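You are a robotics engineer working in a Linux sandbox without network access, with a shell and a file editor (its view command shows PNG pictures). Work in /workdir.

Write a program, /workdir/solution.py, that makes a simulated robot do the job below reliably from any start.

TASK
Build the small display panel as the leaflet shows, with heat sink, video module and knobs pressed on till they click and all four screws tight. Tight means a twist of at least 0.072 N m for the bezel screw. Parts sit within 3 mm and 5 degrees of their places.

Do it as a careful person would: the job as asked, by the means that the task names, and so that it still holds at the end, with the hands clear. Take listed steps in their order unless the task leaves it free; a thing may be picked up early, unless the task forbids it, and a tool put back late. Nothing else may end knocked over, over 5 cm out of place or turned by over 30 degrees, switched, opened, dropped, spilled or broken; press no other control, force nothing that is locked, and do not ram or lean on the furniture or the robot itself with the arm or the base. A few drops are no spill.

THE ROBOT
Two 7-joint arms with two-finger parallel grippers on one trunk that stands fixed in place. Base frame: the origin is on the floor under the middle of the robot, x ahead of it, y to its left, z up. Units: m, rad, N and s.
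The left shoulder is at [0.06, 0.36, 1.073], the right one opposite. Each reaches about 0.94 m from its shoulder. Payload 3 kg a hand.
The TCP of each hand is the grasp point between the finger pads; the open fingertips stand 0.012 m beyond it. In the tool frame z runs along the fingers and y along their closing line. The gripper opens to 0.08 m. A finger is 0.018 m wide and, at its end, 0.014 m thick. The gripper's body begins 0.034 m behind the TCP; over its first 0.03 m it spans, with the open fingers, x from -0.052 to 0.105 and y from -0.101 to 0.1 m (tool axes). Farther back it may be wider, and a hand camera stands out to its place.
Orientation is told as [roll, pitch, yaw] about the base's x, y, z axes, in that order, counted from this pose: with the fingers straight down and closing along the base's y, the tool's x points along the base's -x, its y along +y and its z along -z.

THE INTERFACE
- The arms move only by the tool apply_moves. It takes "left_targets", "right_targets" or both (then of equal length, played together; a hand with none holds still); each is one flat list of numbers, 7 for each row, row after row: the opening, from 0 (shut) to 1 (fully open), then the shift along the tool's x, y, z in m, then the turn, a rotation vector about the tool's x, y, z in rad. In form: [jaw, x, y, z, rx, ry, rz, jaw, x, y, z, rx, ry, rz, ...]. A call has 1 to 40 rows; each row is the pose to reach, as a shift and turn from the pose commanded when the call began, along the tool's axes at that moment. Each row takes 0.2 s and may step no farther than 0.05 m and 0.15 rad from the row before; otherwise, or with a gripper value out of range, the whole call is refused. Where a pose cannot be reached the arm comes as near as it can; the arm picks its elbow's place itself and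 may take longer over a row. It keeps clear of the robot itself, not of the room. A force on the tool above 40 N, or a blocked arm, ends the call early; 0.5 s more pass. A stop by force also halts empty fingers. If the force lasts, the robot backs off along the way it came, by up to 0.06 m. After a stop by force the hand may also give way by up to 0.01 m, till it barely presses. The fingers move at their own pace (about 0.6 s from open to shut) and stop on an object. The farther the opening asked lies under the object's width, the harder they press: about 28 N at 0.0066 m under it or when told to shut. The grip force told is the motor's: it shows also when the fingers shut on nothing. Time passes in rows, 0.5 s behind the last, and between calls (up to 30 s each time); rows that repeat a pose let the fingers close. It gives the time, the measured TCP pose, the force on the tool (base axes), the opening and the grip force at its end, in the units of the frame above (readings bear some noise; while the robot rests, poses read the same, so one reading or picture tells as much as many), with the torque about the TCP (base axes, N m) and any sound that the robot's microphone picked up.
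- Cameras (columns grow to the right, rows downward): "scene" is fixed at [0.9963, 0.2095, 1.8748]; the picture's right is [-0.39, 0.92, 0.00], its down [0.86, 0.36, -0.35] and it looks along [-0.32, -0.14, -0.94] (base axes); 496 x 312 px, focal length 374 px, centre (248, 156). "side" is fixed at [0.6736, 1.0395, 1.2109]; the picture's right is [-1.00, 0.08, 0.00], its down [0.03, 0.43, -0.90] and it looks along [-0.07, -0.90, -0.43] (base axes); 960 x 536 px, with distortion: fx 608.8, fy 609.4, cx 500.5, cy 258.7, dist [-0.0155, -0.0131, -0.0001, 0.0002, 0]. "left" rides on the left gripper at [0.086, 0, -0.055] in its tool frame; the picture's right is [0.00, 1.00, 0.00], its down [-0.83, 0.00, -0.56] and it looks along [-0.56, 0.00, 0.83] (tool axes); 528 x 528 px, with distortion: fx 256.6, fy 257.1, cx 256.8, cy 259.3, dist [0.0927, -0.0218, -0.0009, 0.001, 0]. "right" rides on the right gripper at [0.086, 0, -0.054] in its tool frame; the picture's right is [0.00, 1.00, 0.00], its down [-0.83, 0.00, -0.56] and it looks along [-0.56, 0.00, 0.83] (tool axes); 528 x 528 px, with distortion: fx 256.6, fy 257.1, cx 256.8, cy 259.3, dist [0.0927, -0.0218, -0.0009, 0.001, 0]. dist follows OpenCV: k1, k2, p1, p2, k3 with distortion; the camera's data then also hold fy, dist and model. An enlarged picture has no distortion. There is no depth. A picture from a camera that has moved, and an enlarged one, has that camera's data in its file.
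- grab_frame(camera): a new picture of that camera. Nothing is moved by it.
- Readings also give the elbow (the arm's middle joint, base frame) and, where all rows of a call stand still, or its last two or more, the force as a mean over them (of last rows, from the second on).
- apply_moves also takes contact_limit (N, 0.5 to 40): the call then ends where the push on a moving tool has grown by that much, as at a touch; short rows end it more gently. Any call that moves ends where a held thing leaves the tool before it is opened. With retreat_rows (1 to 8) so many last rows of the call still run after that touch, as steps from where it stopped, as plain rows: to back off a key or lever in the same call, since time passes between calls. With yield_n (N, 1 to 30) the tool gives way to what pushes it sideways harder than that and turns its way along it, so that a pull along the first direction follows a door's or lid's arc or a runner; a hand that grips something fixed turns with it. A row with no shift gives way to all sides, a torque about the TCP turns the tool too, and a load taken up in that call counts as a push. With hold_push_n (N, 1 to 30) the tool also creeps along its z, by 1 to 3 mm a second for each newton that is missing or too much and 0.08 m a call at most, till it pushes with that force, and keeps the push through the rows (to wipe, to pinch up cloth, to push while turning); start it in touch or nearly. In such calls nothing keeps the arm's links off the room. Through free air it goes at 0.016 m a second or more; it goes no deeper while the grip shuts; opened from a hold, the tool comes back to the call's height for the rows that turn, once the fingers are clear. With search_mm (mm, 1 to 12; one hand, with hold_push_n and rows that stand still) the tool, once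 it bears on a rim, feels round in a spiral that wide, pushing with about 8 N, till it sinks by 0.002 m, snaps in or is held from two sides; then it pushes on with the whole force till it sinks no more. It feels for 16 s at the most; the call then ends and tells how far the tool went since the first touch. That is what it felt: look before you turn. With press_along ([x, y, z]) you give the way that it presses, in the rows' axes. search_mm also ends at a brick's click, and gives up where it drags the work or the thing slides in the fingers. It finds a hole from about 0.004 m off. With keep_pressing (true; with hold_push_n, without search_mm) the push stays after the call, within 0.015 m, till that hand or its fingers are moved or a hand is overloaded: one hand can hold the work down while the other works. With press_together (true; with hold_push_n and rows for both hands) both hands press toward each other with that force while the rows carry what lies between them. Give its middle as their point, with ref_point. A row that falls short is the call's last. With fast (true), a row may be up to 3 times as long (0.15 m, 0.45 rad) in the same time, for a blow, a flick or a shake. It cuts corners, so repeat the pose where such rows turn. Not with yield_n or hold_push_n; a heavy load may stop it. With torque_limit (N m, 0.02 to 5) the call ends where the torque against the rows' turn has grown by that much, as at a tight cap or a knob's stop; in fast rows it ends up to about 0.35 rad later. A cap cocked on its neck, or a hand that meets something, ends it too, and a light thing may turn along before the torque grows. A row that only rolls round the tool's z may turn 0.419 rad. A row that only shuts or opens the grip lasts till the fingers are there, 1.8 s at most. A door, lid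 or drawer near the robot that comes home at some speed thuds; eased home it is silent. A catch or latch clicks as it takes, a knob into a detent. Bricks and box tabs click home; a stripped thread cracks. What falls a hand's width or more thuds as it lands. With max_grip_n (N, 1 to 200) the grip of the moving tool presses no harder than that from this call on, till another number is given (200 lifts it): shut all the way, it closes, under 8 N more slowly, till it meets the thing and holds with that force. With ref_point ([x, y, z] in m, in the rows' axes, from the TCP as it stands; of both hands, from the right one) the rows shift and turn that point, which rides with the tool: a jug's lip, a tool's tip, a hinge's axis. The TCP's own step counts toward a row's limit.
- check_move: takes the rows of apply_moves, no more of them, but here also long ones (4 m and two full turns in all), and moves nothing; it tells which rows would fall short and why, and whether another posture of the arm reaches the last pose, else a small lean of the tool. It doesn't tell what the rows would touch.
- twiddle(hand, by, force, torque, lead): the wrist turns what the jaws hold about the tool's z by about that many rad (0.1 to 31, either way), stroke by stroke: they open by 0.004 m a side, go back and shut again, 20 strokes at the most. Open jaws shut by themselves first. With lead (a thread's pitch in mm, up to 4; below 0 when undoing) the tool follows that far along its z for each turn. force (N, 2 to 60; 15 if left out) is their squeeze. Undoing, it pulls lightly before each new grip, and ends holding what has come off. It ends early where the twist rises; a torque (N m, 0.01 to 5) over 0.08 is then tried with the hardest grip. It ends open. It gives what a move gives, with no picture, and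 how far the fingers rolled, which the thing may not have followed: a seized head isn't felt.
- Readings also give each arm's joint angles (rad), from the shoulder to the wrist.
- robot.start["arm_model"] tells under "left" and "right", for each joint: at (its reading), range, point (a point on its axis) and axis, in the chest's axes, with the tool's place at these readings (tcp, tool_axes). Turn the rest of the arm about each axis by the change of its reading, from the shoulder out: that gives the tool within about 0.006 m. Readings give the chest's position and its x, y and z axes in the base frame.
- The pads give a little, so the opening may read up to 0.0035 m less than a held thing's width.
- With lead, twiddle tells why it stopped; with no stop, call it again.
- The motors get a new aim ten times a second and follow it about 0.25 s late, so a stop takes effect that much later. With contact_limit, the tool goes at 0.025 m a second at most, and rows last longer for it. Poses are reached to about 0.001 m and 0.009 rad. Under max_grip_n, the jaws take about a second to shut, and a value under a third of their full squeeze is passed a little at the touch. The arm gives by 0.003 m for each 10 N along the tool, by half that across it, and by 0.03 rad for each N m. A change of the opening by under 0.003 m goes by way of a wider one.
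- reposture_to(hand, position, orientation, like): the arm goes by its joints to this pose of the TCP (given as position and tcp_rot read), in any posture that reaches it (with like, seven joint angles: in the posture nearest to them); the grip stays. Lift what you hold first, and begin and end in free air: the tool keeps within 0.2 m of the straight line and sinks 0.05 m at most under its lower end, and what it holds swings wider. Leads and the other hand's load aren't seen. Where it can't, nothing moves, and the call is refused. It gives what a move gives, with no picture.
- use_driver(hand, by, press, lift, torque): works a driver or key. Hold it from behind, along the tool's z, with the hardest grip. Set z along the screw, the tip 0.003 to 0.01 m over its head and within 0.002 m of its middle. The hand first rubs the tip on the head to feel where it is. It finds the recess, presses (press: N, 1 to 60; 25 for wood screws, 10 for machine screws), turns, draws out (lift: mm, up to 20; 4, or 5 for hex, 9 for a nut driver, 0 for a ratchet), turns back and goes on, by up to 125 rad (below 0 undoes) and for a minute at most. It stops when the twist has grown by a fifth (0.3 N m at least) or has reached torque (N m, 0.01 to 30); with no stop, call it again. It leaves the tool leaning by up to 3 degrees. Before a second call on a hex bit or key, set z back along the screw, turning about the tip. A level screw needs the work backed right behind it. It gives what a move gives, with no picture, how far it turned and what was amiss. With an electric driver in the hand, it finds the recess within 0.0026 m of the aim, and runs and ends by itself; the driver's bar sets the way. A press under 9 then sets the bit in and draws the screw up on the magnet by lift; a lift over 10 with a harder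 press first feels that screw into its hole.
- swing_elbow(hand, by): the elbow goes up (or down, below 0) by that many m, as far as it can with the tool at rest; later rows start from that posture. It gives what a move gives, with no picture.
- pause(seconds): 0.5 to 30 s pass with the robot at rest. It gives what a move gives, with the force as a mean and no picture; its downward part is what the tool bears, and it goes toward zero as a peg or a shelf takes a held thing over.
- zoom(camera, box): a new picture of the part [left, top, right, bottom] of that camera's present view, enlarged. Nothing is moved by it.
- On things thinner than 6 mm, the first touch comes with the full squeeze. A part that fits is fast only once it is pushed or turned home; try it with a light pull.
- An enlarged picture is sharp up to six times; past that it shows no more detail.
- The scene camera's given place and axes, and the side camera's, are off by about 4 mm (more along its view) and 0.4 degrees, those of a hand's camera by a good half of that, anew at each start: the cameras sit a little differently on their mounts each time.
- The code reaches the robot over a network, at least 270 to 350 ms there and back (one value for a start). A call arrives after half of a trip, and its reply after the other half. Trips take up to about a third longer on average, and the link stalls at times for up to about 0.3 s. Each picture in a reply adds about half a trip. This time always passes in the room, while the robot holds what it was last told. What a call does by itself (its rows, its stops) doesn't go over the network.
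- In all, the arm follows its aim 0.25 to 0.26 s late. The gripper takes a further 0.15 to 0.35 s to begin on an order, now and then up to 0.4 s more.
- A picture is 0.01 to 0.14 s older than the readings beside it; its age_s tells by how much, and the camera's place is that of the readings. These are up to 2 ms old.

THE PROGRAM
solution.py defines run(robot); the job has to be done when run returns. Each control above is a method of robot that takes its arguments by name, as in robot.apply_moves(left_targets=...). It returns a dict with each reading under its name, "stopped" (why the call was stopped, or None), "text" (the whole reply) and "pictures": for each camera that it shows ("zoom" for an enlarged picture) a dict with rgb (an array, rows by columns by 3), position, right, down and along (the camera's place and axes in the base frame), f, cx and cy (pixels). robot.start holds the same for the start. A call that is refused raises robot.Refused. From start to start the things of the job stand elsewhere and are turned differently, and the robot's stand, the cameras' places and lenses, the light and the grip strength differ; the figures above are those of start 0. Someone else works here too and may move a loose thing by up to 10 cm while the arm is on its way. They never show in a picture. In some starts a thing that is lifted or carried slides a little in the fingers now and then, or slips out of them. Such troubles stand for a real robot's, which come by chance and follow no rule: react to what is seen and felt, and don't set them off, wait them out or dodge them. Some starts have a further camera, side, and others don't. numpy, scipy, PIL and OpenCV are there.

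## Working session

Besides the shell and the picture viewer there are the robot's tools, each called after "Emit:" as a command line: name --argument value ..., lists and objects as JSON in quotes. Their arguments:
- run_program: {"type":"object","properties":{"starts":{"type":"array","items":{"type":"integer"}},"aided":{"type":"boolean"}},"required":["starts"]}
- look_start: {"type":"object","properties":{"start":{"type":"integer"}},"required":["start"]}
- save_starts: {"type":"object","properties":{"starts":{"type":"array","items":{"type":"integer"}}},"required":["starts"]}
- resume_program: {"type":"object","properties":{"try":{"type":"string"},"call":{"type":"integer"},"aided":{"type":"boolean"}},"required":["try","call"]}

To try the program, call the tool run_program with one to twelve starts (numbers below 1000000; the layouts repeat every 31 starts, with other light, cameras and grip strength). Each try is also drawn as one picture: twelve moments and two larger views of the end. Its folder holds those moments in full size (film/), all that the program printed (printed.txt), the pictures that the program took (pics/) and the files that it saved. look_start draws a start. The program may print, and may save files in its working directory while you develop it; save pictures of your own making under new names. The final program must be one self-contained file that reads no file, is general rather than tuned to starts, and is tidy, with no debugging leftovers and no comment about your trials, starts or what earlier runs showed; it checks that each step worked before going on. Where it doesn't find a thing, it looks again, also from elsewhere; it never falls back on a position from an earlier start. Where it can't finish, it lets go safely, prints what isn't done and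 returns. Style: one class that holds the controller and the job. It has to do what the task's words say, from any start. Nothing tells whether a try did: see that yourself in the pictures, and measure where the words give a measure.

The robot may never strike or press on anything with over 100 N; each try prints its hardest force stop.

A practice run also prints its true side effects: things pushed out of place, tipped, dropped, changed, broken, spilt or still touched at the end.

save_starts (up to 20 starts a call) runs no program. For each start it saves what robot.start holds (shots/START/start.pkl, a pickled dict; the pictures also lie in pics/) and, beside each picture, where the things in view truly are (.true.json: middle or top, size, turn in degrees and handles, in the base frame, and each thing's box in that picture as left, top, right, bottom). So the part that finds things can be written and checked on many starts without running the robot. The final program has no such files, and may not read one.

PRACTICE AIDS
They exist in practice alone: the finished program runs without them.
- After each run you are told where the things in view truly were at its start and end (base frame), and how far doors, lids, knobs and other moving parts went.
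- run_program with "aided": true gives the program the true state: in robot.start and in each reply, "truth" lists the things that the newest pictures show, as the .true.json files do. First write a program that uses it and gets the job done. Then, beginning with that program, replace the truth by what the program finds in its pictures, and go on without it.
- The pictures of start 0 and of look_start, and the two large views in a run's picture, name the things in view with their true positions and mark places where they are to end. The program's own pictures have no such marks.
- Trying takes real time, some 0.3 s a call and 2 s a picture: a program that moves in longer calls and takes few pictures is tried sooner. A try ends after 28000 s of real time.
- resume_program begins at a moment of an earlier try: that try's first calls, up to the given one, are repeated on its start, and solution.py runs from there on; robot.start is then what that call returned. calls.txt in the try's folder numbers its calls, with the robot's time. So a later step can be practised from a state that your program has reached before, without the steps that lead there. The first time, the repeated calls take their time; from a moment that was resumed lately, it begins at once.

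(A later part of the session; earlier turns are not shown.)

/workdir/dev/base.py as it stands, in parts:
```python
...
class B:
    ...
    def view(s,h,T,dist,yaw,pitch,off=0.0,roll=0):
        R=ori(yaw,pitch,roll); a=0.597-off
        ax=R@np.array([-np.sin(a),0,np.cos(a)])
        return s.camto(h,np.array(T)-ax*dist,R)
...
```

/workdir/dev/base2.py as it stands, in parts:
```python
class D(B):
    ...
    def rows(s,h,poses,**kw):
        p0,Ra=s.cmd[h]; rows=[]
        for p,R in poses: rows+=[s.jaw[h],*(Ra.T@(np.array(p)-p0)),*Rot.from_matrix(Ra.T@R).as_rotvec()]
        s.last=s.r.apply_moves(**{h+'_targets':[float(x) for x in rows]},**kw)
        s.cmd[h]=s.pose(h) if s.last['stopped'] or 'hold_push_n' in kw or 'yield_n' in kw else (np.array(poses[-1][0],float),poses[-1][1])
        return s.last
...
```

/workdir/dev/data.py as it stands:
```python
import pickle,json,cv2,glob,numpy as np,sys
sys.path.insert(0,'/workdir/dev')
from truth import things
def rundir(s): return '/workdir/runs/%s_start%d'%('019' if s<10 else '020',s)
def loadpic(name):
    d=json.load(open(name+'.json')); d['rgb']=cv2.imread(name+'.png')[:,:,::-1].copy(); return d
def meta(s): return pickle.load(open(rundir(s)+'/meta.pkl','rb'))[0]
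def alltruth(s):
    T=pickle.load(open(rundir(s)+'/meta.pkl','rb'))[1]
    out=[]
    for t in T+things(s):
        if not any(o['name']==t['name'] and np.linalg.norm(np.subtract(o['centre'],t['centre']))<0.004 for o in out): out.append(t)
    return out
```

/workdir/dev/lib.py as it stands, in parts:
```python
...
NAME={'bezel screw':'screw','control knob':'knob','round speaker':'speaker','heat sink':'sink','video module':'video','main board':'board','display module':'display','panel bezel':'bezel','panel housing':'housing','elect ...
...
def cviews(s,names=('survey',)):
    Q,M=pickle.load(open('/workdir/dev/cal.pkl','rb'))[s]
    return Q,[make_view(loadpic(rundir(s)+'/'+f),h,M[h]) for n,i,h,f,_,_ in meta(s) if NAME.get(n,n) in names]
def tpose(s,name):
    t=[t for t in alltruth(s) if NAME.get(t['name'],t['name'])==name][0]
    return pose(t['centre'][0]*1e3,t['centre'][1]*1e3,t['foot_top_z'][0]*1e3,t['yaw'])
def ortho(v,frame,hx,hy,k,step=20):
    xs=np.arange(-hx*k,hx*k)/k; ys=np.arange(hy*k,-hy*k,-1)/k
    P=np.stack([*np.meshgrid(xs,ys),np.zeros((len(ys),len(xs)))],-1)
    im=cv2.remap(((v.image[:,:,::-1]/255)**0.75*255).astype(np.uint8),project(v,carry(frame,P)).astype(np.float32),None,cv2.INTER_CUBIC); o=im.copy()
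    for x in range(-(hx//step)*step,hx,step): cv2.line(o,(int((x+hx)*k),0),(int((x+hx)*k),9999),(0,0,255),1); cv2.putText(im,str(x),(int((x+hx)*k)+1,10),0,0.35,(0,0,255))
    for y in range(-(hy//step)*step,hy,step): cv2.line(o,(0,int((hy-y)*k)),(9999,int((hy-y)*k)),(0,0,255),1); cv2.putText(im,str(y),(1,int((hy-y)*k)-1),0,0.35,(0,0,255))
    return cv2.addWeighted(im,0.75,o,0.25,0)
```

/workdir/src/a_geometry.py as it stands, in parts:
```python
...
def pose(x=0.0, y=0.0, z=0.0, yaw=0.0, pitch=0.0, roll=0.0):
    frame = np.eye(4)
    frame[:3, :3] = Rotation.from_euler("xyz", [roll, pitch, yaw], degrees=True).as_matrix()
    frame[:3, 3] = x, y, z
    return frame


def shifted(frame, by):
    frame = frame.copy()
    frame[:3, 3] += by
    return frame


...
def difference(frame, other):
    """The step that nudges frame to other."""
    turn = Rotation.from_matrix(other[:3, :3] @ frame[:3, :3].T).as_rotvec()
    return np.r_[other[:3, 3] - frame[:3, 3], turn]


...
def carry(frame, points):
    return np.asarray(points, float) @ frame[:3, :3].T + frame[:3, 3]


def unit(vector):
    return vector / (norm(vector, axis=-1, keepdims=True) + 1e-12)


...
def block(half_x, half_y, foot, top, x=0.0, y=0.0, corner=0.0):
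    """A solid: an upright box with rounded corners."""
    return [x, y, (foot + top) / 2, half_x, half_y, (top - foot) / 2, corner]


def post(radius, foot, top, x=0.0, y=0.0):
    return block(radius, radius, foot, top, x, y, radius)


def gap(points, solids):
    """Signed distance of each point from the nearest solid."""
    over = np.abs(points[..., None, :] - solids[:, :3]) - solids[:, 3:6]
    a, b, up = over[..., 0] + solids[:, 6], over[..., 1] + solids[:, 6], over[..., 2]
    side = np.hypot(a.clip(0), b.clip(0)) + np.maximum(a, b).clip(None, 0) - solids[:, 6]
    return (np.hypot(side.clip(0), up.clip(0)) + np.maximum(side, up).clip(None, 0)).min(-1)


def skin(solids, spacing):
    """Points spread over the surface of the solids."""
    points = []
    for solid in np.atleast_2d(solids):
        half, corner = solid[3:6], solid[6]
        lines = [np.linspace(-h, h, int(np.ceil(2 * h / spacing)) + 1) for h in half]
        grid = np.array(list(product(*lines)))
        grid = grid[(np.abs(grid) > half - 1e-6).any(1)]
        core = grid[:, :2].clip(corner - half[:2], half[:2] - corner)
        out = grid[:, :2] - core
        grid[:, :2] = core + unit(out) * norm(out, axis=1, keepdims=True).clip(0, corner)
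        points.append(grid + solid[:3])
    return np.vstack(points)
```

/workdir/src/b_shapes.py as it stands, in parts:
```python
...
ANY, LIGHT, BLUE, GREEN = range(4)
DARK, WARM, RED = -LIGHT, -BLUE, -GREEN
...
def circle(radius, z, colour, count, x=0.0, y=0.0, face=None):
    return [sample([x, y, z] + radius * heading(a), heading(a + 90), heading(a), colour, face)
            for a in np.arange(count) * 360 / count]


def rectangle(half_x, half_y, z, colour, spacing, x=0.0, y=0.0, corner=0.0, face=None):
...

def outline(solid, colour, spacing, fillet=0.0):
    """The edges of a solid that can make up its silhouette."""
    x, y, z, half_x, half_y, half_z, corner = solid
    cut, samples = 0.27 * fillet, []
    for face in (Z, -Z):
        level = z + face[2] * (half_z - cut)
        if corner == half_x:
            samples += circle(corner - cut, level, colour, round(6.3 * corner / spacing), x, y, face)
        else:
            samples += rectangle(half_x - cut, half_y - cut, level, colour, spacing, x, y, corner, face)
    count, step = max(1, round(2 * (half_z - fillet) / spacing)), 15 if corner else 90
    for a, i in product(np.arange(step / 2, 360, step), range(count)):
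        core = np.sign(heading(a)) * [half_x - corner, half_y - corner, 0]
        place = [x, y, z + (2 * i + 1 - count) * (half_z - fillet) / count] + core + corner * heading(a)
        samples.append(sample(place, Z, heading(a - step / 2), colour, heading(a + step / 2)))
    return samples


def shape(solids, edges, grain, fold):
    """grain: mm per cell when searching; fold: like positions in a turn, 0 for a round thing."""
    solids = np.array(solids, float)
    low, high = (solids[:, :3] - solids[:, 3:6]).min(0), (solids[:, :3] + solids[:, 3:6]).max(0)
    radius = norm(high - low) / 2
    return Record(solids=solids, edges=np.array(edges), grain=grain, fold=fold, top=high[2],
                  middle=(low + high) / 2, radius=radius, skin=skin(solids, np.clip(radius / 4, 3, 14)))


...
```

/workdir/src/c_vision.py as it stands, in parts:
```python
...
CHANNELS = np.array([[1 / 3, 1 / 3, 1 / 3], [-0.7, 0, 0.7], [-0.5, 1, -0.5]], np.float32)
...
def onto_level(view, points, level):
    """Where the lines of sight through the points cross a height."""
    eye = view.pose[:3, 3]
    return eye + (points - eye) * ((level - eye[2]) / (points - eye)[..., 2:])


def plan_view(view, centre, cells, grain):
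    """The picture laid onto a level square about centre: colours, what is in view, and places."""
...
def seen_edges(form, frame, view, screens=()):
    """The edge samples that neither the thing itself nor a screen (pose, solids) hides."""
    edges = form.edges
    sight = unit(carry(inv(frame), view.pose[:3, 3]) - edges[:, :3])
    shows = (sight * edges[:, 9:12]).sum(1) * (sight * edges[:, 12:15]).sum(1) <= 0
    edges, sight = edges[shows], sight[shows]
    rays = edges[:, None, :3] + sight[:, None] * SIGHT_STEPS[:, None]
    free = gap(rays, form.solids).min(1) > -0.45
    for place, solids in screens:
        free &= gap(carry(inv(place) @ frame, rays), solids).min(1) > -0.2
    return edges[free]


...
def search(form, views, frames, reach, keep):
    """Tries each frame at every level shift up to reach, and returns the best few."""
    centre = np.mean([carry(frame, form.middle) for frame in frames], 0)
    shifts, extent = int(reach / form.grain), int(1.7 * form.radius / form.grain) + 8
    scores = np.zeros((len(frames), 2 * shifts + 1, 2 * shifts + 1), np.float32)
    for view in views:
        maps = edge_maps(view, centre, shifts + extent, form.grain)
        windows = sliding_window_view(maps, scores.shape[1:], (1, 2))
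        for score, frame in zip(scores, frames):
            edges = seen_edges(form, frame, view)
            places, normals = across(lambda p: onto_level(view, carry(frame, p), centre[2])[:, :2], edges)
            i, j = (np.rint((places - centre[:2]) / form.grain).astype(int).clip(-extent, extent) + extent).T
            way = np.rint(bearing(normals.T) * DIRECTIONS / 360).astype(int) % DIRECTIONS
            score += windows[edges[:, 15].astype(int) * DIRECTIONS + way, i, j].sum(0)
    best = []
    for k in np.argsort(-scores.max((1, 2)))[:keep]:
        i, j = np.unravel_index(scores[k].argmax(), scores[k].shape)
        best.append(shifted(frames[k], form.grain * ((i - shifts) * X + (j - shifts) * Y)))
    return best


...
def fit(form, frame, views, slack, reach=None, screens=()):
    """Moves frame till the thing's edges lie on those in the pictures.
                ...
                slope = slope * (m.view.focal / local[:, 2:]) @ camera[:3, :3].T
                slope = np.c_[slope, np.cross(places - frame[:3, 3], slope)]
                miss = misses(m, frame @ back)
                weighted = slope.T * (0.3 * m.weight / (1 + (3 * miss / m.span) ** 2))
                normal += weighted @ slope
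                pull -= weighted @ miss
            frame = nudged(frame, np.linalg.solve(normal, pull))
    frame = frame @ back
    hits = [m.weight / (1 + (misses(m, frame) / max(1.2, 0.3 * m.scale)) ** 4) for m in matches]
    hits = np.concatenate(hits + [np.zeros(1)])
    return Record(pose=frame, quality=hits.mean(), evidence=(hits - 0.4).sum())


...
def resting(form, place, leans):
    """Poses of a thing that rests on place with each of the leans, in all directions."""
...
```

View /workdir/pics/m.png

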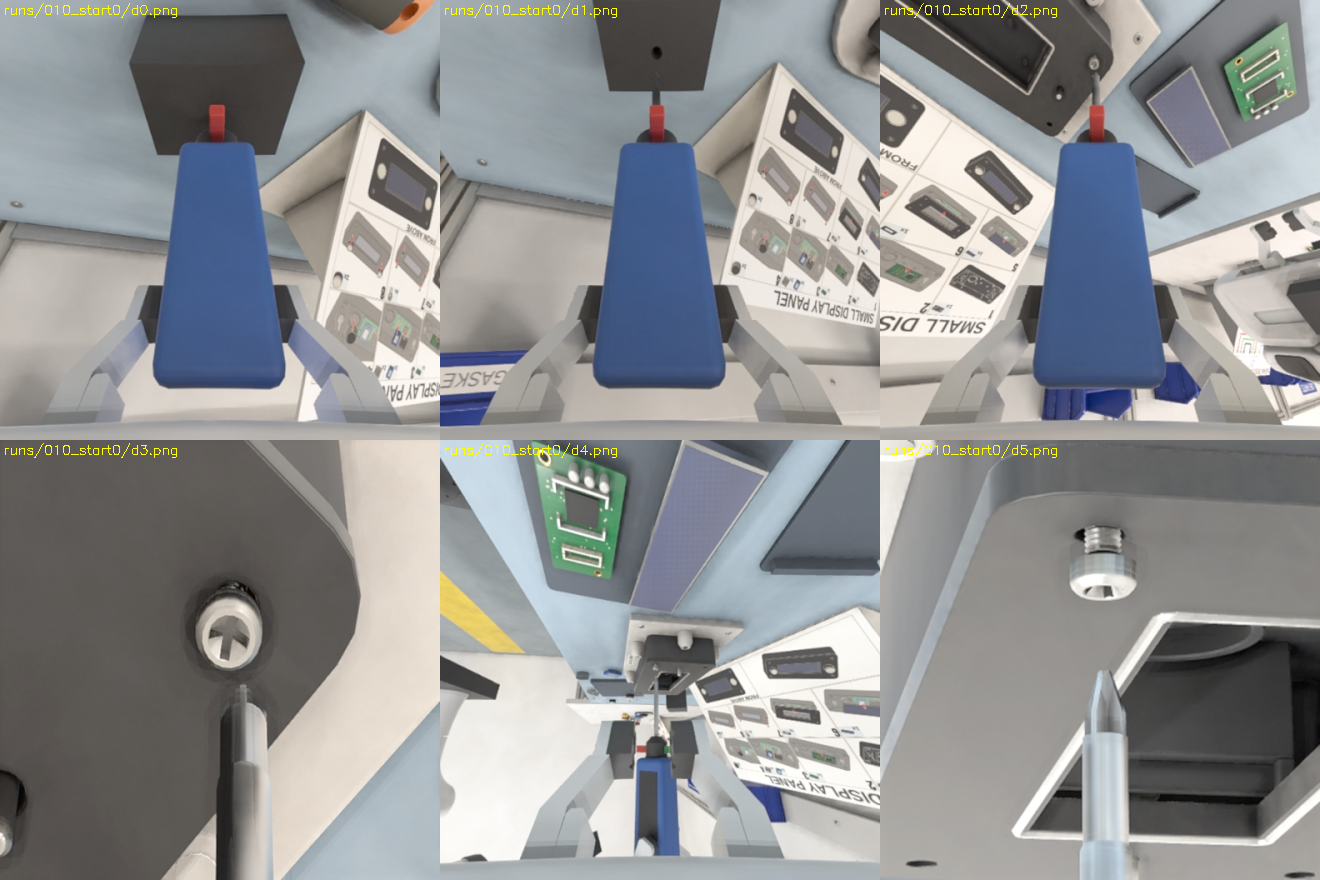

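```bash
cd /workdir && python3 - <<'E'
p='src/b_shapes.py'; s=open(p).read()
a=s.index('def shape(')
s=s[:a]+'''def shape(solids, edges=(), grain=1.0, fold=1):
    """grain: mm per cell when searching; fold: like positions in a turn, 0 for a round thing."""
    solids = np.array(solids, float)
    low, high = (solids[:, :3] - solids[:, 3:6]).min(0), (solids[:, :3] + solids[:, 3:6]).max(0)
    return Record(solids=solids, edges=np.array(edges), grain=grain, fold=fold, low=low, high=high,
                  middle=(low + high) / 2, radius=norm(high - low) / 2, skin=np.vstack([skin(s) for s in solids]))


HOLES = [(109, -42), (109, 42), (-109, -42), (-109, 42)]
SHAFTS = [(-98, 0), (98, 0)]


def small_shapes():
    body, cap = post(14.7, 1, 13.8), post(14.65, 13.8, 18)
    knob = shape([post(14.8, 0, 18)], outline(body, DARK, 3, ends=[-Z]) + outline(cap, ANY, 2.5, 1, ends=[Z])
                 + circle(14.65, 13.8, LIGHT, 48, face=-Z), 0.8, 0)
    speaker = shape([post(17, 0, 15)], outline(post(16.9, 0.1, 15), ANY, 3) + circle(15.4, 15, DARK, 48), 0.6, 0)
    body, plug = block(13, 20, 5.1, 13.1, corner=1), block(4, 14, 0, 14)
    video = shape([body, plug], outline(body, BLUE, 3) + rectangle(8, 13, 14, WARM, 2), 1.2, 2)
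    pins = [edge for x, y in product(np.linspace(-13.58, 13.58, 6), repeat=2)
            for edge in rectangle(1.42, 1.42, 13, LIGHT, 3, x, y)]
    sink = shape([block(15, 15, 0, 13)], pins + rectangle(14.8, 14.8, 0.2, ANY, 2.5, face=-Z), 0.6, 4)
    head, shank = post(4.55, 11.9, 15.4), post(2.38, 0.6, 12)
    screw = shape([head, post(2.4, 0, 12)], outline(head, ANY, 0.8, 1) + outline(shank, ANY, 1.2, ends=[-Z]), 0.35, 0)
    return dict(knob=knob, speaker=speaker, video=video, sink=sink, screw=screw)


def large_shapes():
    plate, socket = block(48, 27, 0, 1.6, corner=2), block(6.57, 16.45, 1.6, 6.1, 23)
    marks = (circle(4, 1.6, WARM, 16, 42, 14) + circle(4, 1.6, WARM, 16, -42, -21)
             + rectangle(11.15, 11.15, 2.8, RED, 4, -18) + outline(socket, LIGHT, 3))
    board = shape([plate, socket, block(1, 17.5, 1.6, 6.1, -1.5), block(1, 17.5, 1.6, 6.1, -34.5),
                   block(3, 13, 1.6, 10, -44, 5)], outline(plate, GREEN, 4) + marks, 1.6)
    body = block(78, 28, 0, 9.3)
    display = shape([body], outline(body, ANY, 8) + rectangle(76.2, 26.1, 9.3, BLUE, 4), 2, 2)
    bars = [block(125, 16.3, 0, 6, 0, y, 8) for y in (-41.7, 41.7)] + [block(25.2, 50, 0, 6, x) for x in (-99.8, 99.8)]
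    trim = rectangle(76.7, 27.7, 6.3, LIGHT, 5, corner=3) + rectangle(74.6, 25.6, 6.3, DARK, 5, corner=1)
    bezel = shape(bars, outline(block(125, 58, 0, 6, corner=12), DARK, 10) + trim, 2.2, 2)
    return dict(board=board, display=display, bezel=bezel)


def housing_shapes():
    walls = [block(120, 1.5, 0, 39, 0, y) for y in (-56.5, 56.5)] + [block(1.5, 53, 0, 39, x) for x in (-123.5, 123.5)]
    inside = ([block(125, 58, 0, 4, corner=12), post(20.5, 0, 9.5, 51)] + [post(7, 0, 39, *at) for at in HOLES]
              + [block(4.5, 31.5, 0, 35, x) for x in (-77.3, 77.3)] + [post(3, 0, 60, *at) for at in SHAFTS]
              + [block(8, 8, 0, 33, *at) for at in SHAFTS]
              + [block(1, 3, 0, 30, *at) for at in product((-60, 60), (-52, 52))])
    inserts = [edge for at in HOLES for edge in circle(5.5, 39, WARM, 20, *at) + circle(2.6, 39.4, DARK, 10, *at)]
    housing = shape(walls + inside, inserts + rectangle(125, 58, 39.4, DARK, 10, corner=12, face=Z), 1.8, 2)
    posts = [post(10, 0, 26, *at) for at in [*product((-85, 85), (-68.5, 68.5)), (-135.5, 0), (135.5, 0)]]
    nest = shape([block(125, 87.5, -14, 0, -34), post(87.5, -14, 0, 91.5)] + posts)
    return dict(housing=housing, nest=nest)


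def bench_shapes():
    tray, rest, holder = block(110, 80, 0, 11, corner=10), block(100, 80, 0, 4, corner=10), block(52, 35, 0, 70)
    plain = {kind: shape([body], outline(body, DARK, 6), 3, 2)
             for kind, body in dict(tray=tray, rest=rest, holder=holder).items()}
    steps = [block(210, 96 - 7 * i, 0, 20 * i + 20, 0, 7 * i + 1) for i in range(14)]
    leaflet = shape(steps, [edge for edge in rectangle(210, 96, 0, WARM, 5) if edge[1] < 0], 3)
    handle = block(52, 18, 0, 31, -51, corner=9)
    ends = [edge for edge in outline(handle, WARM, 2.5, 9) if abs(edge[0] + 55) > 33]
    blade = rectangle(48, 3, 15, WARM, 8, 49)
    screwdriver = shape([handle, block(49, 4, 0, 20, 50)], ends + outline(handle, ANY, 5, 9) + blade, 2.5)
    body = block(21, 21, 112, 220, corner=5)
    driver = shape([body, post(15, 86, 112), block(4, 34, 98, 106), post(3.5, 0, 86)], outline(body, BLUE, 4, 4), 1.5, 2)
    return dict(plain, leaflet=leaflet, screwdriver=screwdriver, driver=driver)


SHAPES = {**small_shapes(), **large_shapes(), **housing_shapes(), **bench_shapes()}
'''
s=s.replace("def outline(solid, colour, spacing, fillet=0.0):","def outline(solid, colour, spacing, fillet=0.0, ends=(Z, -Z)):").replace("for face in (Z, -Z):","for face in ends:")
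open(p,'w').write(s)
p='src/a_geometry.py'; s=open(p).read()
a=s.index('def skin(')
s=s[:a]+'''def skin(solid):
    """Points spread along the edges of a solid."""
    half, corner = solid[3:6], solid[6]
    spacing = np.clip(half.max() / 4, 3, 12)
    lines = [np.linspace(-h, h, int(np.ceil(2 * h / spacing)) + 1) for h in half]
    grid = np.stack(np.meshgrid(*lines), -1).reshape(-1, 3)
    grid = grid[(np.abs(grid) > half - 1e-6).sum(1) > 1]
    core = grid[:, :2].clip(corner - half[:2], half[:2] - corner)
    out = grid[:, :2] - core
    grid[:, :2] = core + unit(out) * norm(out, axis=1, keepdims=True).clip(0, corner)
    return grid + solid[:3]
'''
open(p,'w').write(s)
p='src/c_vision.py'; s=open(p).read()
s=s.replace("    centre = np.mean([carry(frame, form.middle) for frame in frames], 0)\n","    centre = np.mean([carry(frame, form.edges[:, 2].mean() * Z) for frame in frames], 0)\n")
s=s.replace("int(1.7 * form.radius / form.grain) + 8","int((form.radius + np.ptp(form.edges[:, 2])) / form.grain) + 8")
s=s.replace('''    for place, solids in screens:
        free &= gap(carry(inv(place) @ frame, rays), solids).min(1) > -0.2
''','''    for screen in screens:
        free &= distance(screen, carry(frame, rays), 1).min(1) > -0.2
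''').replace("a screen (pose, solids) hides","one of the screens hides")
s+='''

def sweep(form, views, centre, reach):
    """The best fit of a large upright thing anywhere within reach of centre."""
    count = int(np.ceil(reach * np.ptp(form.edges[:, 2]) / (1000 * form.grain))) or 1
    offsets = (2 * np.arange(count) + 1 - count) * reach / count
    guesses = [guess for x, y in product(offsets, repeat=2)
               for guess in search(form, views, resting(form, centre + [x, y, 0], [0]), reach / count, 4 // count + 1)]
    return max((fit(form, guess, views, (20, 0.1, 0.02)) for guess in guesses), key=lambda found: found.evidence)
'''
open(p,'w').write(s)
p='src/a_geometry.py'; s=open(p).read()
s=s.replace('''def skin(''','''def distance(thing, points, limit):
    """Signed distance of each point from a thing, or limit where that is less."""
    form, local = thing.form, carry(inv(thing.pose), points)
    near = ((local > form.low - limit) & (local < form.high + limit)).all(-1)
    distances = np.full(near.shape, float(limit))
    if near.any():
        distances[near] = gap(local[near], form.solids).clip(None, limit)
    return distances


def skin(''')
open(p,'w').write(s)
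E
cat > dev/t4.py <<'E'
from lib import *
import time
K={'board':('board',753,(-300,0)),'display':('display',753,(-300,0)),'bezel':('bezel',759,(-300,0)),'rest':('display rest',740,(-300,0)),'leaflet':('leaflet',740,(0,300)),'tray':('small parts board',740,(300,0)),'holder':('tool block',740,(300,100)),'screwdriver':('cross screwdriver',740,(300,0))}
for kind in sys.argv[1:]:
    name,z,c=K[kind]; t0=time.time(); rows=[]
    for s in range(20):
        Q,V=cviews(s)
        for v in V: v.pose=v.told
        try: T=tpose(s,name)
        except IndexError: T=pose()
        vs=V[:2] if c[0]<0 else V[4:] if c[0]>0 else [V[i] for i in(1,2,3,6)]
        r=sweep(SHAPES[kind],vs,carry(Q,[*c,z-754]),200); d=difference(T,r.pose)
        rows.append('%d q%.2f e%d [%.0f %.0f %.0f]'%(s,r.quality,r.evidence,d[0],d[1],(np.degrees(d[5])+90)%180-90 if SHAPES[kind].fold==2 else np.degrees(d[5])))
    print(kind,round((time.time()-t0)/20,1),'; '.join(rows),flush=True)
E
cd dev; (python3 t4.py board display bezel rest leaflet tray > /tmp/a.txt 2>&1 &  python3 t4.py holder screwdriver; wait; cat /tmp/a.txt)
```

```text
holder 3.7 0 q0.77 e81 [1 3 0]; 1 q0.72 e56 [1 -2 0]; 2 q0.60 e38 [-3 -1 1]; 3 q0.78 e78 [1 3 0]; 4 q0.74 e47 [966 -307 -56]; 5 q0.58 e36 [1 3 -1]; 6 q0.73 e41 [971 -202 83]; 7 q0.79 e62 [1 1 -0]; 8 q0.70 e69 [2 1 0]; 9 q0.79 e56 [0 -1 -0]; 10 q0.59 e31 [-3 -1 -0]; 11 q0.53 e27 [-1 -0 0]; 12 q0.92 e63 [1024 -243 79]; 13 q0.73 e43 [-0 3 1]; 14 q0.56 e32 [-0 0 0]; 15 q0.71 e60 [1 1 -1]; 16 q0.65 e46 [4 -1 1]; 17 q0.83 e88 [-1 -2 0]; 18 q0.69 e59 [5 -1 -1]; 19 q0.81 e81 [1 -2 -0]
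screwdriver 3.7 0 q0.52 e5 [4 2 -6]; 1 q0.53 e8 [-6 -1 -7]; 2 q0.59 e7 [23 100 158]; 3 q0.56 e8 [0 4 -7]; 4 q0.60 e8 [33 98 165]; 5 q0.56 e6 [7 105 177]; 6 q0.48 e5 [-7 3 -6]; 7 q0.93 e13 [148 142 111]; 8 q0.62 e7 [67 156 127]; 9 q0.57 e9 [2 -1 -8]; 10 q0.87 e11 [72 56 -61]; 11 q0.57 e8 [1 0 -11]; 12 q0.55 e10 [-3 5 -6]; 13 q0.82 e13 [94 213 160]; 14 q0.56 e7 [1 -0 -10]; 15 q0.60 e13 [-2 -0 -2]; 16 q0.58 e12 [143 113 149]; 17 q0.50 e6 [829 -192 22]; 18 q0.69 e9 [89 154 128]; 19 q0.68 e9 [62 -142 107]
board 1.8 0 q0.95 e90 [-1 -2 1]; 1 q0.98 e93 [-3 -2 -0]; 2 q0.95 e89 [-2 -2 0]; 3 q0.92 e84 [-1 1 1]; 4 q0.98 e91 [-1 2 -0]; 5 q0.95 e88 [3 1 0]; 6 q0.98 e93 [1 -1 -0]; 7 q0.97 e91 [1 2 0]; 8 q0.98 e93 [-4 -2 -0]; 9 q0.92 e80 [1 0 0]; 10 q0.98 e89 [1 0 -0]; 11 q0.97 e93 [-1 -0 0]; 12 q0.94 e87 [-0 -1 0]; 13 q0.96 e89 [-2 1 0]; 14 q0.98 e90 [-0 -1 1]; 15 q0.97 e91 [1 -4 0]; 16 q0.97 e92 [2 -0 0]; 17 q0.98 e90 [1 -1 -1]; 18 q0.94 e87 [3 0 0]; 19 q0.93 e83 [-2 2 0]
display 0.9 0 q0.73 e71 [-0 -2 1]; 1 q0.83 e69 [-3 -2 -0]; 2 q0.79 e82 [-1 -2 0]; 3 q0.58 e40 [-1 1 1]; 4 q0.83 e100 [-2 2 -0]; 5 q0.55 e34 [4 1 0]; 6 q0.94 e124 [1 -1 -0]; 7 q0.83 e79 [2 2 0]; 8 q0.79 e61 [-4 -2 -0]; 9 q0.47 e16 [2 1 0]; 10 q0.74 e75 [1 0 -0]; 11 q0.92 e107 [-0 -1 0]; 12 q0.94 e103 [-0 -1 0]; 13 q0.85 e71 [-1 1 0]; 14 q0.86 e73 [-1 -1 0]; 15 q0.68 e45 [0 -4 0]; 16 q0.85 e107 [2 -0 0]; 17 q0.81 e64 [1 -2 -1]; 18 q0.88 e110 [2 0 0]; 19 q0.50 e21 [-1 2 -0]
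bezel 1.4 0 q0.78 e166 [-1 -1 0]; 1 q0.96 e245 [-2 -2 -0]; 2 q0.85 e191 [-2 -2 0]; 3 q0.67 e120 [-1 2 0]; 4 q0.87 e200 [-2 2 0]; 5 q0.74 e133 [3 0 1]; 6 q0.90 e221 [1 -2 0]; 7 q0.91 e227 [2 1 -0]; 8 q0.90 e216 [-5 -1 0]; 9 q0.66 e114 [0 1 -1]; 10 q0.78 e164 [1 -0 -0]; 11 q0.92 e195 [0 -1 -0]; 12 q0.94 e236 [0 -1 0]; 13 q0.87 e203 [-2 0 0]; 14 q0.90 e204 [-1 -1 0]; 15 q0.75 e152 [-0 -4 -1]; 16 q0.85 e197 [2 0 0]; 17 q0.83 e188 [1 -2 -1]; 18 q0.89 e214 [2 0 -0]; 19 q0.61 e88 [-2 1 -0]
rest 0.4 0 q0.68 e40 [0 -2 1]; 1 q0.59 e26 [-2 -1 0]; 2 q0.66 e36 [1 -2 0]; 3 q0.50 e14 [1 2 1]; 4 q0.73 e48 [-1 2 -0]; 5 q0.48 e11 [4 2 0]; 6 q0.79 e57 [1 -2 -0]; 7 q0.76 e50 [2 2 0]; 8 q0.92 e61 [-4 -2 -0]; 9 q0.48 e11 [1 1 -1]; 10 q0.90 e69 [1 -0 -0]; 11 q0.78 e52 [1 -1 0]; 12 q0.86 e63 [-0 -1 0]; 13 q0.88 e51 [-2 0 0]; 14 q0.62 e30 [0 -1 1]; 15 q0.55 e20 [2 -4 0]; 16 q0.76 e54 [2 -0 -0]; 17 q0.82 e53 [1 -2 -1]; 18 q0.90 e73 [2 0 0]; 19 q0.53 e18 [-2 2 1]
leaflet 2.9 0 q0.65 e68 [0 -2 0]; 1 q0.63 e40 [-1 1 0]; 2 q0.90 e100 [-1 -1 0]; 3 q0.89 e93 [0 3 1]; 4 q0.58 e36 [-0 1 1]; 5 q0.61 e54 [4 4 0]; 6 q0.64 e49 [1 -1 -0]; 7 q0.68 e49 [1140 107 -96]; 8 q0.65 e40 [-3 5 -0]; 9 q0.78 e72 [979 -79 -83]; 10 q0.69 e53 [1134 125 -90]; 11 q0.94 e111 [1 -1 -0]; 12 q0.69 e48 [2 -1 0]; 13 q0.68 e26 [1110 73 179]; 14 q0.64 e46 [2 0 0]; 15 q0.63 e23 [103 120 -90]; 16 q0.66 e55 [4 1 -0]; 17 q0.73 e81 [2 -2 0]; 18 q0.60 e44 [4 1 -0]; 19 q0.56 e14 [127 104 -90]
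tray 0.7 0 q0.63 e45 [2 1 -0]; 1 q0.77 e72 [1 -1 0]; 2 q0.63 e42 [-4 1 -0]; 3 q0.73 e63 [0 3 0]; 4 q0.58 e35 [-1 -1 -0]; 5 q0.69 e57 [2 4 0]; 6 q0.68 e53 [0 1 -0]; 7 q0.69 e62 [2 1 -0]; 8 q0.67 e51 [3 0 -0]; 9 q0.68 e55 [-1 -1 -0]; 10 q0.70 e63 [-4 -0 -0]; 11 q0.59 e36 [-0 1 -1]; 12 q0.49 e18 [2 -0 -0]; 13 q0.54 e26 [2 2 0]; 14 q0.55 e30 [1 1 -0]; 15 q0.59 e36 [1 1 -0]; 16 q0.51 e21 [4 -1 0]; 17 q0.78 e73 [-1 -1 0]; 18 q0.41 e2 [5 -2 1]; 19 q0.73 e64 [1 -2 -0]
```

```bash
cd /workdir && python3 - <<'E'
p='src/b_shapes.py'; s=open(p).read()
a=s.index('    handle = block(52'); b=s.index('    body = block(21, 21')
s=s[:a]+'''    ends = [edge for edge in rectangle(52, 17, 15, WARM, 3, -51, corner=3) if abs(edge[0] + 54) > 31]
    screwdriver = shape([block(52, 18, 0, 31, -51, corner=9), block(49, 4, 0, 20, 50)],
                        ends + rectangle(31, 18.5, 15, DARK, 3, -54) + rectangle(48, 3, 15, WARM, 6, 49), 4)
'''+s[b:]
open(p,'w').write(s)
p='src/c_vision.py'; s=open(p).read()
s=s.replace("max(1.2, 0.3 * m.scale)","max(1.2, 0.3 * m.scale, 0.4 * form.grain * m.scale)")
a=s.index('def sweep(')
s=s[:a]+'''def sweep(form, views, frames, reach):
    """The best fit of a large upright thing anywhere within reach of the frames."""
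    count = int(np.ceil(reach * np.ptp(form.edges[:, 2]) / (1000 * form.grain))) or 1
    offsets = (2 * np.arange(count) + 1 - count) * reach / count
    guesses = [guess for x, y in product(offsets, repeat=2)
               for guess in search(form, views, [shifted(f, [x, y, 0]) for f in frames], reach / count, 4 // count + 1)]
    return max((fit(form, guess, views, (20, 0.1, 0.02)) for guess in guesses), key=lambda found: found.evidence)


def hidden(places, eye, screens, margin):
    """Which of the places lie in or behind one of the screens, seen from eye."""
    steps = np.r_[0:40:4, 40:400:8]
    rays = places[..., None, :] + unit(eye - places)[..., None, :] * steps[:, None]
    return np.any([distance(screen, rays, 20).min(-1) < margin for screen in screens] or [rays[..., 0, 0] * 0], 0)


def specks(view, level):
    """Places on a level where something small stands out from a plain ground, with their contrast."""
    centre = onto_level(view, carry(view.pose, Z), level)
    colours, valid, places = plan_view(view, centre, 170, 1.5)
    ground = cv2.medianBlur(colours.astype(np.uint8), 45).astype(np.float32)
    contrast = norm(np.log((colours + 12) / (ground + 12)) @ CHANNELS.T * [1, 3, 3], axis=2).clip(0, 0.4)
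    score = cv2.GaussianBlur(contrast, (0, 0), 2.5) + 0.1 * cv2.GaussianBlur(contrast, (0, 0), 7)
    peaks = (score == cv2.dilate(score, np.ones((11, 11)))) & (score > 0.07)
    peaks &= cv2.erode(valid.astype(np.uint8), np.ones((9, 9))) > 0
    return list(zip(score[peaks], places[peaks]))
'''
open(p,'w').write(s)
p='dev/t4.py'; s=open(p).read()
s=s.replace("        for v in V: v.pose=v.told\n","").replace("carry(Q,[*c,z-754]),200)","[f for f in resting(SHAPES[kind],carry(Q,[*c,z-754]),[0]) if kind!='leaflet' or f[0,1]>0.7],200); out[s]=r.pose").replace("rows=[]","rows=[]; out={}")
s+="    pickle.dump(out,open('/workdir/dev/big_%s.pkl'%kind,'wb'))\n"
open(p,'w').write(s)
E
cd dev; (python3 t4.py board display bezel rest  tray > /tmp/a.txt 2>&1 &  python3 t4.py leaflet screwdriver holder; wait; sed 's/\[[^]]*\]//g' /tmp/a.txt)
```

```text
leaflet 1.4 0 q0.89 e135 [0 0 0]; 1 q0.85 e77 [3 1 0]; 2 q0.92 e105 [2 0 1]; 3 q0.95 e103 [2 0 0]; 4 q0.93 e106 [1 -0 0]; 5 q0.93 e139 [1 1 0]; 6 q0.92 e109 [2 1 -0]; 7 q0.77 e65 [1139 105 -96]; 8 q0.93 e83 [2 1 0]; 9 q0.85 e85 [979 -82 -83]; 10 q0.86 e83 [1134 127 -90]; 11 q0.94 e111 [2 -0 -0]; 12 q0.94 e90 [2 1 0]; 13 q0.70 e64 [996 -38 -91]; 14 q0.89 e93 [2 0 -0]; 15 q0.92 e118 [2 -0 0]; 16 q0.92 e108 [2 1 -0]; 17 q0.92 e129 [2 -0 -0]; 18 q0.93 e117 [3 -0 -0]; 19 q0.88 e117 [3 -1 -0]
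screwdriver 0.6 0 q0.50 e10 [3 101 177]; 1 q0.50 e13 [-1 -2 -3]; 2 q0.50 e6 [-1 104 -179]; 3 q0.46 e5 [14 99 179]; 4 q0.50 e10 [18 103 179]; 5 q0.57 e18 [8 102 177]; 6 q0.62 e30 [-1 4 -4]; 7 q0.68 e30 [-1 -1 -3]; 8 q0.61 e19 [8 100 178]; 9 q0.54 e13 [-3 104 -173]; 10 q0.69 e24 [-4 101 179]; 11 q0.61 e20 [2 102 178]; 12 q0.64 e36 [-3 3 -3]; 13 q0.66 e24 [-8 101 176]; 14 q0.59 e16 [4 100 178]; 15 q0.59 e27 [12 101 -176]; 16 q0.64 e26 [-3 102 179]; 17 q0.59 e20 [735 -137 97]; 18 q0.44 e4 [3 -1 1]; 19 q0.57 e17 [3 100 178]
holder 3.8 0 q0.83 e93 [-1 1 0]; 1 q0.90 e89 [0 0 1]; 2 q0.93 e101 [-0 -1 0]; 3 q0.87 e97 [1 1 0]; 4 q0.91 e73 [967 -307 -56]; 5 q0.93 e108 [-0 1 0]; 6 q0.86 e58 [972 -204 83]; 7 q0.83 e68 [1 -0 -0]; 8 q0.90 e111 [1 1 0]; 9 q0.89 e70 [-0 -1 -0]; 10 q0.93 e84 [0 -0 0]; 11 q0.90 e105 [1 0 0]; 12 q0.92 e63 [1022 -244 79]; 13 q0.79 e53 [0 1 0]; 14 q0.94 e108 [-1 -1 0]; 15 q0.91 e96 [1 0 -0]; 16 q0.87 e89 [2 -0 1]; 17 q0.94 e110 [-1 -0 0]; 18 q0.89 e101 [0 -0 -0]; 19 q0.86 e91 [0 -1 -0]
board 1.9 0 q0.97 e92 ; 1 q0.98 e93 ; 2 q0.96 e90 ; 3 q0.96 e90 ; 4 q0.98 e90 ; 5 q0.98 e93 ; 6 q0.98 e94 ; 7 q0.97 e91 ; 8 q0.98 e92 ; 9 q0.98 e90 ; 10 q0.98 e89 ; 11 q0.98 e93 ; 12 q0.94 e87 ; 13 q0.97 e91 ; 14 q0.98 e90 ; 15 q0.97 e91 ; 16 q0.96 e91 ; 17 q0.98 e90 ; 18 q0.96 e91 ; 19 q0.98 e90 
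display 0.8 0 q0.91 e108 ; 1 q0.84 e69 ; 2 q0.94 e114 ; 3 q0.92 e116 ; 4 q0.90 e116 ; 5 q0.94 e119 ; 6 q0.95 e125 ; 7 q0.87 e85 ; 8 q0.84 e69 ; 9 q0.93 e117 ; 10 q0.80 e88 ; 11 q0.95 e114 ; 12 q0.91 e99 ; 13 q0.84 e69 ; 14 q0.85 e72 ; 15 q0.82 e67 ; 16 q0.90 e119 ; 17 q0.83 e67 ; 18 q0.87 e107 ; 19 q0.95 e119 
bezel 1.5 0 q0.87 e207 ; 1 q0.94 e240 ; 2 q0.91 e216 ; 3 q0.92 e229 ; 4 q0.89 e206 ; 5 q0.88 e188 ; 6 q0.90 e220 ; 7 q0.91 e223 ; 8 q0.89 e211 ; 9 q0.91 e226 ; 10 q0.81 e176 ; 11 q0.92 e196 ; 12 q0.95 e242 ; 13 q0.94 e237 ; 14 q0.90 e204 ; 15 q0.82 e186 ; 16 q0.88 e208 ; 17 q0.84 e191 ; 18 q0.90 e221 ; 19 q0.91 e212 
rest 0.4 0 q0.93 e74 ; 1 q0.68 e37 ; 2 q0.80 e55 ; 3 q0.85 e64 ; 4 q0.87 e69 ; 5 q0.77 e51 ; 6 q0.89 e71 ; 7 q0.89 e68 ; 8 q0.95 e65 ; 9 q0.89 e69 ; 10 q0.97 e80 ; 11 q0.89 e69 ; 12 q0.95 e75 ; 13 q0.99 e62 ; 14 q0.84 e60 ; 15 q0.80 e53 ; 16 q0.91 e76 ; 17 q0.82 e54 ; 18 q0.98 e84 ; 19 q0.89 e69 
tray 0.8 0 q0.77 e72 ; 1 q0.87 e93 ; 2 q0.84 e81 ; 3 q0.81 e79 ; 4 q0.81 e79 ; 5 q0.88 e94 ; 6 q0.82 e80 ; 7 q0.74 e72 ; 8 q0.90 e96 ; 9 q0.82 e82 ; 10 q0.80 e86 ; 11 q0.79 e73 ; 12 q0.78 e80 ; 13 q0.92 e96 ; 14 q0.83 e81 ; 15 q0.81 e77 ; 16 q0.79 e76 ; 17 q0.86 e88 ; 18 q0.75 e71 ; 19 q0.80 e78 
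```

```bash
cd /workdir/dev && python3 -c "
from lib import *
ims=[]
for s in (0,3,7,12):
    Q,V=cviews(s); T=tpose(s,'cross screwdriver')
    ims.append(np.hstack([ortho(V[i],T@pose(z=15),115,35,2,10) for i in (4,6,7)]))
cv2.imwrite('../pics/m.png',np.vstack(ims))
"
```

```text
(no output)
```

View /workdir/pics/m.png

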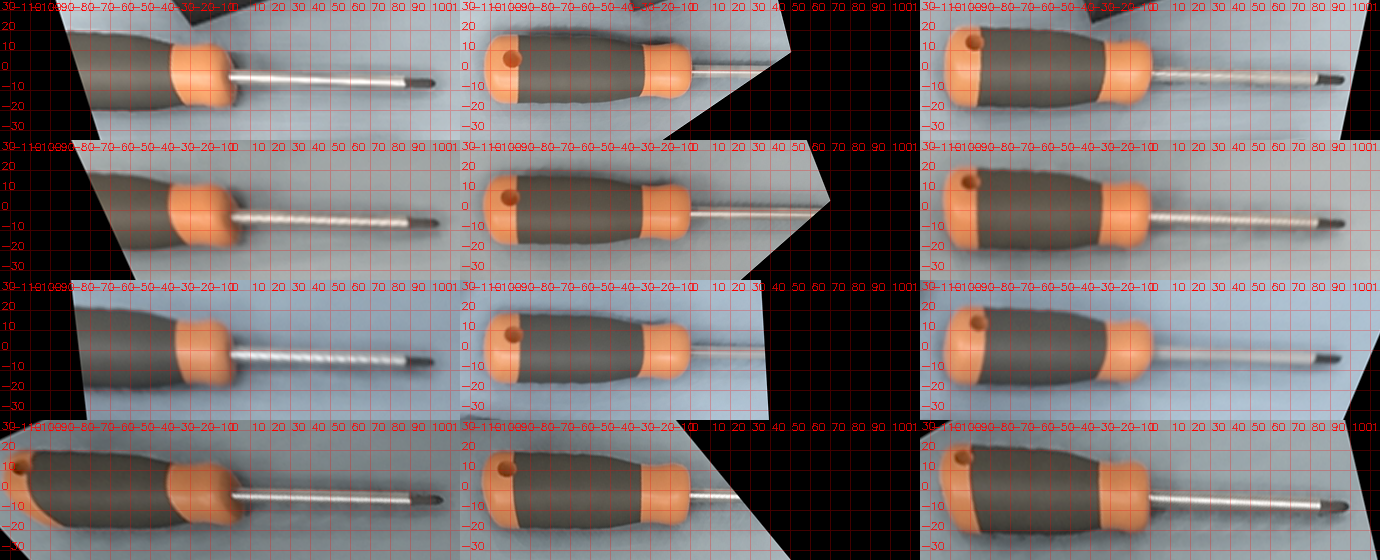

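```bash
cd /workdir && python3 - <<'E'
p='src/b_shapes.py'; s=open(p).read()
a=s.index('    ends = [edge for edge in rectangle(52'); b=s.index('    body = block(21, 21')
s=s[:a]+'''    sections = [(post(2.7, 0, 99), WARM), (post(13.5, 100, 122), WARM), (post(14.5, 122, 142), DARK),
                (post(17, 142, 186), DARK), (post(16.8, 186, 201), WARM)]
    screwdriver = shape([body for body, _ in sections],
                        [edge for body, colour in sections for edge in outline(body, colour, 4)], 3, 0)
'''+s[b:]
open(p,'w').write(s)
p='src/c_vision.py'; s=open(p).read()
s=s.replace('''    centre = np.mean([carry(frame, form.edges[:, 2].mean() * Z) for frame in frames], 0)
    shifts, extent = int(reach / form.grain), int((form.radius + np.ptp(form.edges[:, 2])) / form.grain) + 8
''','''    points = np.vstack([carry(frame, form.edges[:, :3]) for frame in frames])
    centre = points.mean(0)
    size = np.abs(points - centre).max(0)
    shifts, extent = int(reach / form.grain), int((size[:2].max() + 1.5 * size[2]) / form.grain) + 4
''')
s=s.replace("np.ptp(form.edges[:, 2]) / (1000","np.ptp(carry(frames[0], form.edges[:, :3])[:, 2]) / (1200").replace("a large upright thing","a large thing")
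open(p,'w').write(s)
p='dev/t4.py'; s=open(p).read()
s=s.replace("z-754]),[0])","z-754]),[87 if kind=='screwdriver' else 0])").replace("d=difference(T,r.pose)","d=difference(T,r.pose@pose(z=100,pitch=-87)@pose(yaw=180) if kind=='screwdriver' else r.pose)")
open(p,'w').write(s)
E
cd dev; python3 t4.py screwdriver
cat > t5.py <<'E'
from lib import *
def big(s,Q):
    out=[Record(kind=k,form=SHAPES[k],pose=pickle.load(open('/workdir/dev/big_%s.pkl'%k,'rb'))[s]) for k in 'holder tray board display bezel rest leaflet screwdriver'.split()]
    return out+[Record(kind=k,form=SHAPES[k],pose=p) for k,p in(('housing',Q),('nest',Q),('driver',shifted(out[0].pose,6*Z)))]
def smalls(s): return [t for t in alltruth(s) if NAME.get(t['name']) in('screw','knob','sink','video','speaker')]
if __name__=='__main__':
  for s in range(20):
    Q,V=cviews(s); B=big(s,Q); T=smalls(s); best=[0]*len(T); false=[]
    for v in V:
        sp=specks(v,748)
        hid=hidden(np.array([p for _,p in sp])+0*Z,v.pose[:3,3],[b for b in B if b.kind not in('tray','rest')],1)
        for (q,p),h in zip(sp,hid):
            if h: continue
            d=[norm(p[:2]-np.array(t['centre'][:2])*1e3)-SHAPES[NAME[t['name']]].radius for t in T]; k=np.argmin(d)
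            if d[k]<3: best[k]=max(best[k],q)
            else: false.append(q)
    print(s,len(T),sorted((round(float(b),2),NAME[t['name']]) for b,t in zip(best,T))[:3],len(false),np.sort(false)[::-1][[0,3,6,10]])
E
python3 t5.py
```

```text
screwdriver 8.0 0 q0.54 e71 [-2 0 -0]; 1 q0.58 e106 [-2 0 -1]; 2 q0.59 e87 [-1 2 -0]; 3 q0.58 e93 [-1 0 -0]; 4 q0.57 e85 [-2 4 0]; 5 q0.50 e52 [-1 2 1]; 6 q0.53 e80 [-1 1 -1]; 7 q0.58 e94 [-1 1 -0]; 8 q0.60 e105 [-1 0 0]; 9 q0.57 e89 [-1 -0 -1]; 10 q0.63 e111 [-1 1 0]; 11 q0.55 e71 [-1 1 -0]; 12 q0.52 e76 [-0 3 0]; 13 q0.56 e81 [-1 1 -0]; 14 q0.55 e79 [-1 -0 0]; 15 q0.55 e88 [-1 1 -0]; 16 q0.55 e77 [-0 1 -1]; 17 q0.55 e78 [742 -238 -90]; 18 q0.53 e74 [-1 -0 -0]; 19 q0.62 e112 [-1 -0 -0]
0 9 [(0.27, 'screw'), (0.29, 'screw'), (0.29, 'screw')] 87 [0.44 0.44 0.44 0.43]
1 9 [(0.0, 'screw'), (0.09, 'screw'), (0.28, 'screw')] 84 [0.44 0.43 0.43 0.43]
2 9 [(0.0, 'screw'), (0.31, 'screw'), (0.32, 'screw')] 86 [0.44 0.43 0.43 0.42]
3 9 [(0.29, 'screw'), (0.3, 'screw'), (0.31, 'screw')] 94 [0.43 0.43 0.43 0.43]
4 9 [(0.0, 'screw'), (0.0, 'screw'), (0.32, 'screw')] 80 [0.44 0.43 0.43 0.43]
5 9 [(0.0, 'screw'), (0.28, 'screw'), (0.28, 'screw')] 83 [0.44 0.43 0.43 0.43]
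6 9 [(0.31, 'screw'), (0.31, 'screw'), (0.32, 'screw')] 67 [0.43 0.43 0.43 0.43]
7 9 [(0.21, 'screw'), (0.27, 'screw'), (0.3, 'screw')] 81 [0.43 0.43 0.43 0.42]
8 9 [(0.15, 'screw'), (0.3, 'screw'), (0.34, 'screw')] 79 [0.43 0.43 0.42 0.42]
9 9 [(0.0, 'screw'), (0.0, 'screw'), (0.22, 'screw')] 97 [0.44 0.44 0.43 0.43]
10 9 [(0.0, 'screw'), (0.0, 'screw'), (0.13, 'screw')] 79 [0.44 0.44 0.44 0.43]
11 9 [(0.0, 'screw'), (0.32, 'screw'), (0.32, 'screw')] 78 [0.44 0.44 0.44 0.43]
12 9 [(0.0, 'screw'), (0.28, 'screw'), (0.3, 'screw')] 81 [0.44 0.43 0.43 0.43]
13 9 [(0.29, 'screw'), (0.29, 'screw'), (0.31, 'screw')] 86 [0.44 0.44 0.43 0.43]
14 9 [(0.31, 'screw'), (0.31, 'screw'), (0.32, 'screw')] 70 [0.44 0.44 0.44 0.43]
15 9 [(0.0, 'screw'), (0.23, 'screw'), (0.3, 'screw')] 78 [0.43 0.43 0.43 0.43]
16 9 [(0.25, 'screw'), (0.29, 'screw'), (0.31, 'screw')] 84 [0.44 0.43 0.43 0.43]
17 9 [(0.0, 'screw'), (0.1, 'screw'), (0.14, 'knob')] 91 [0.43 0.43 0.43 0.42]
18 9 [(0.0, 'screw'), (0.29, 'screw'), (0.31, 'screw')] 91 [0.44 0.44 0.43 0.43]
19 9 [(0.0, 'screw'), (0.31, 'screw'), (0.33, 'screw')] 97 [0.43 0.43 0.43 0.43]
```

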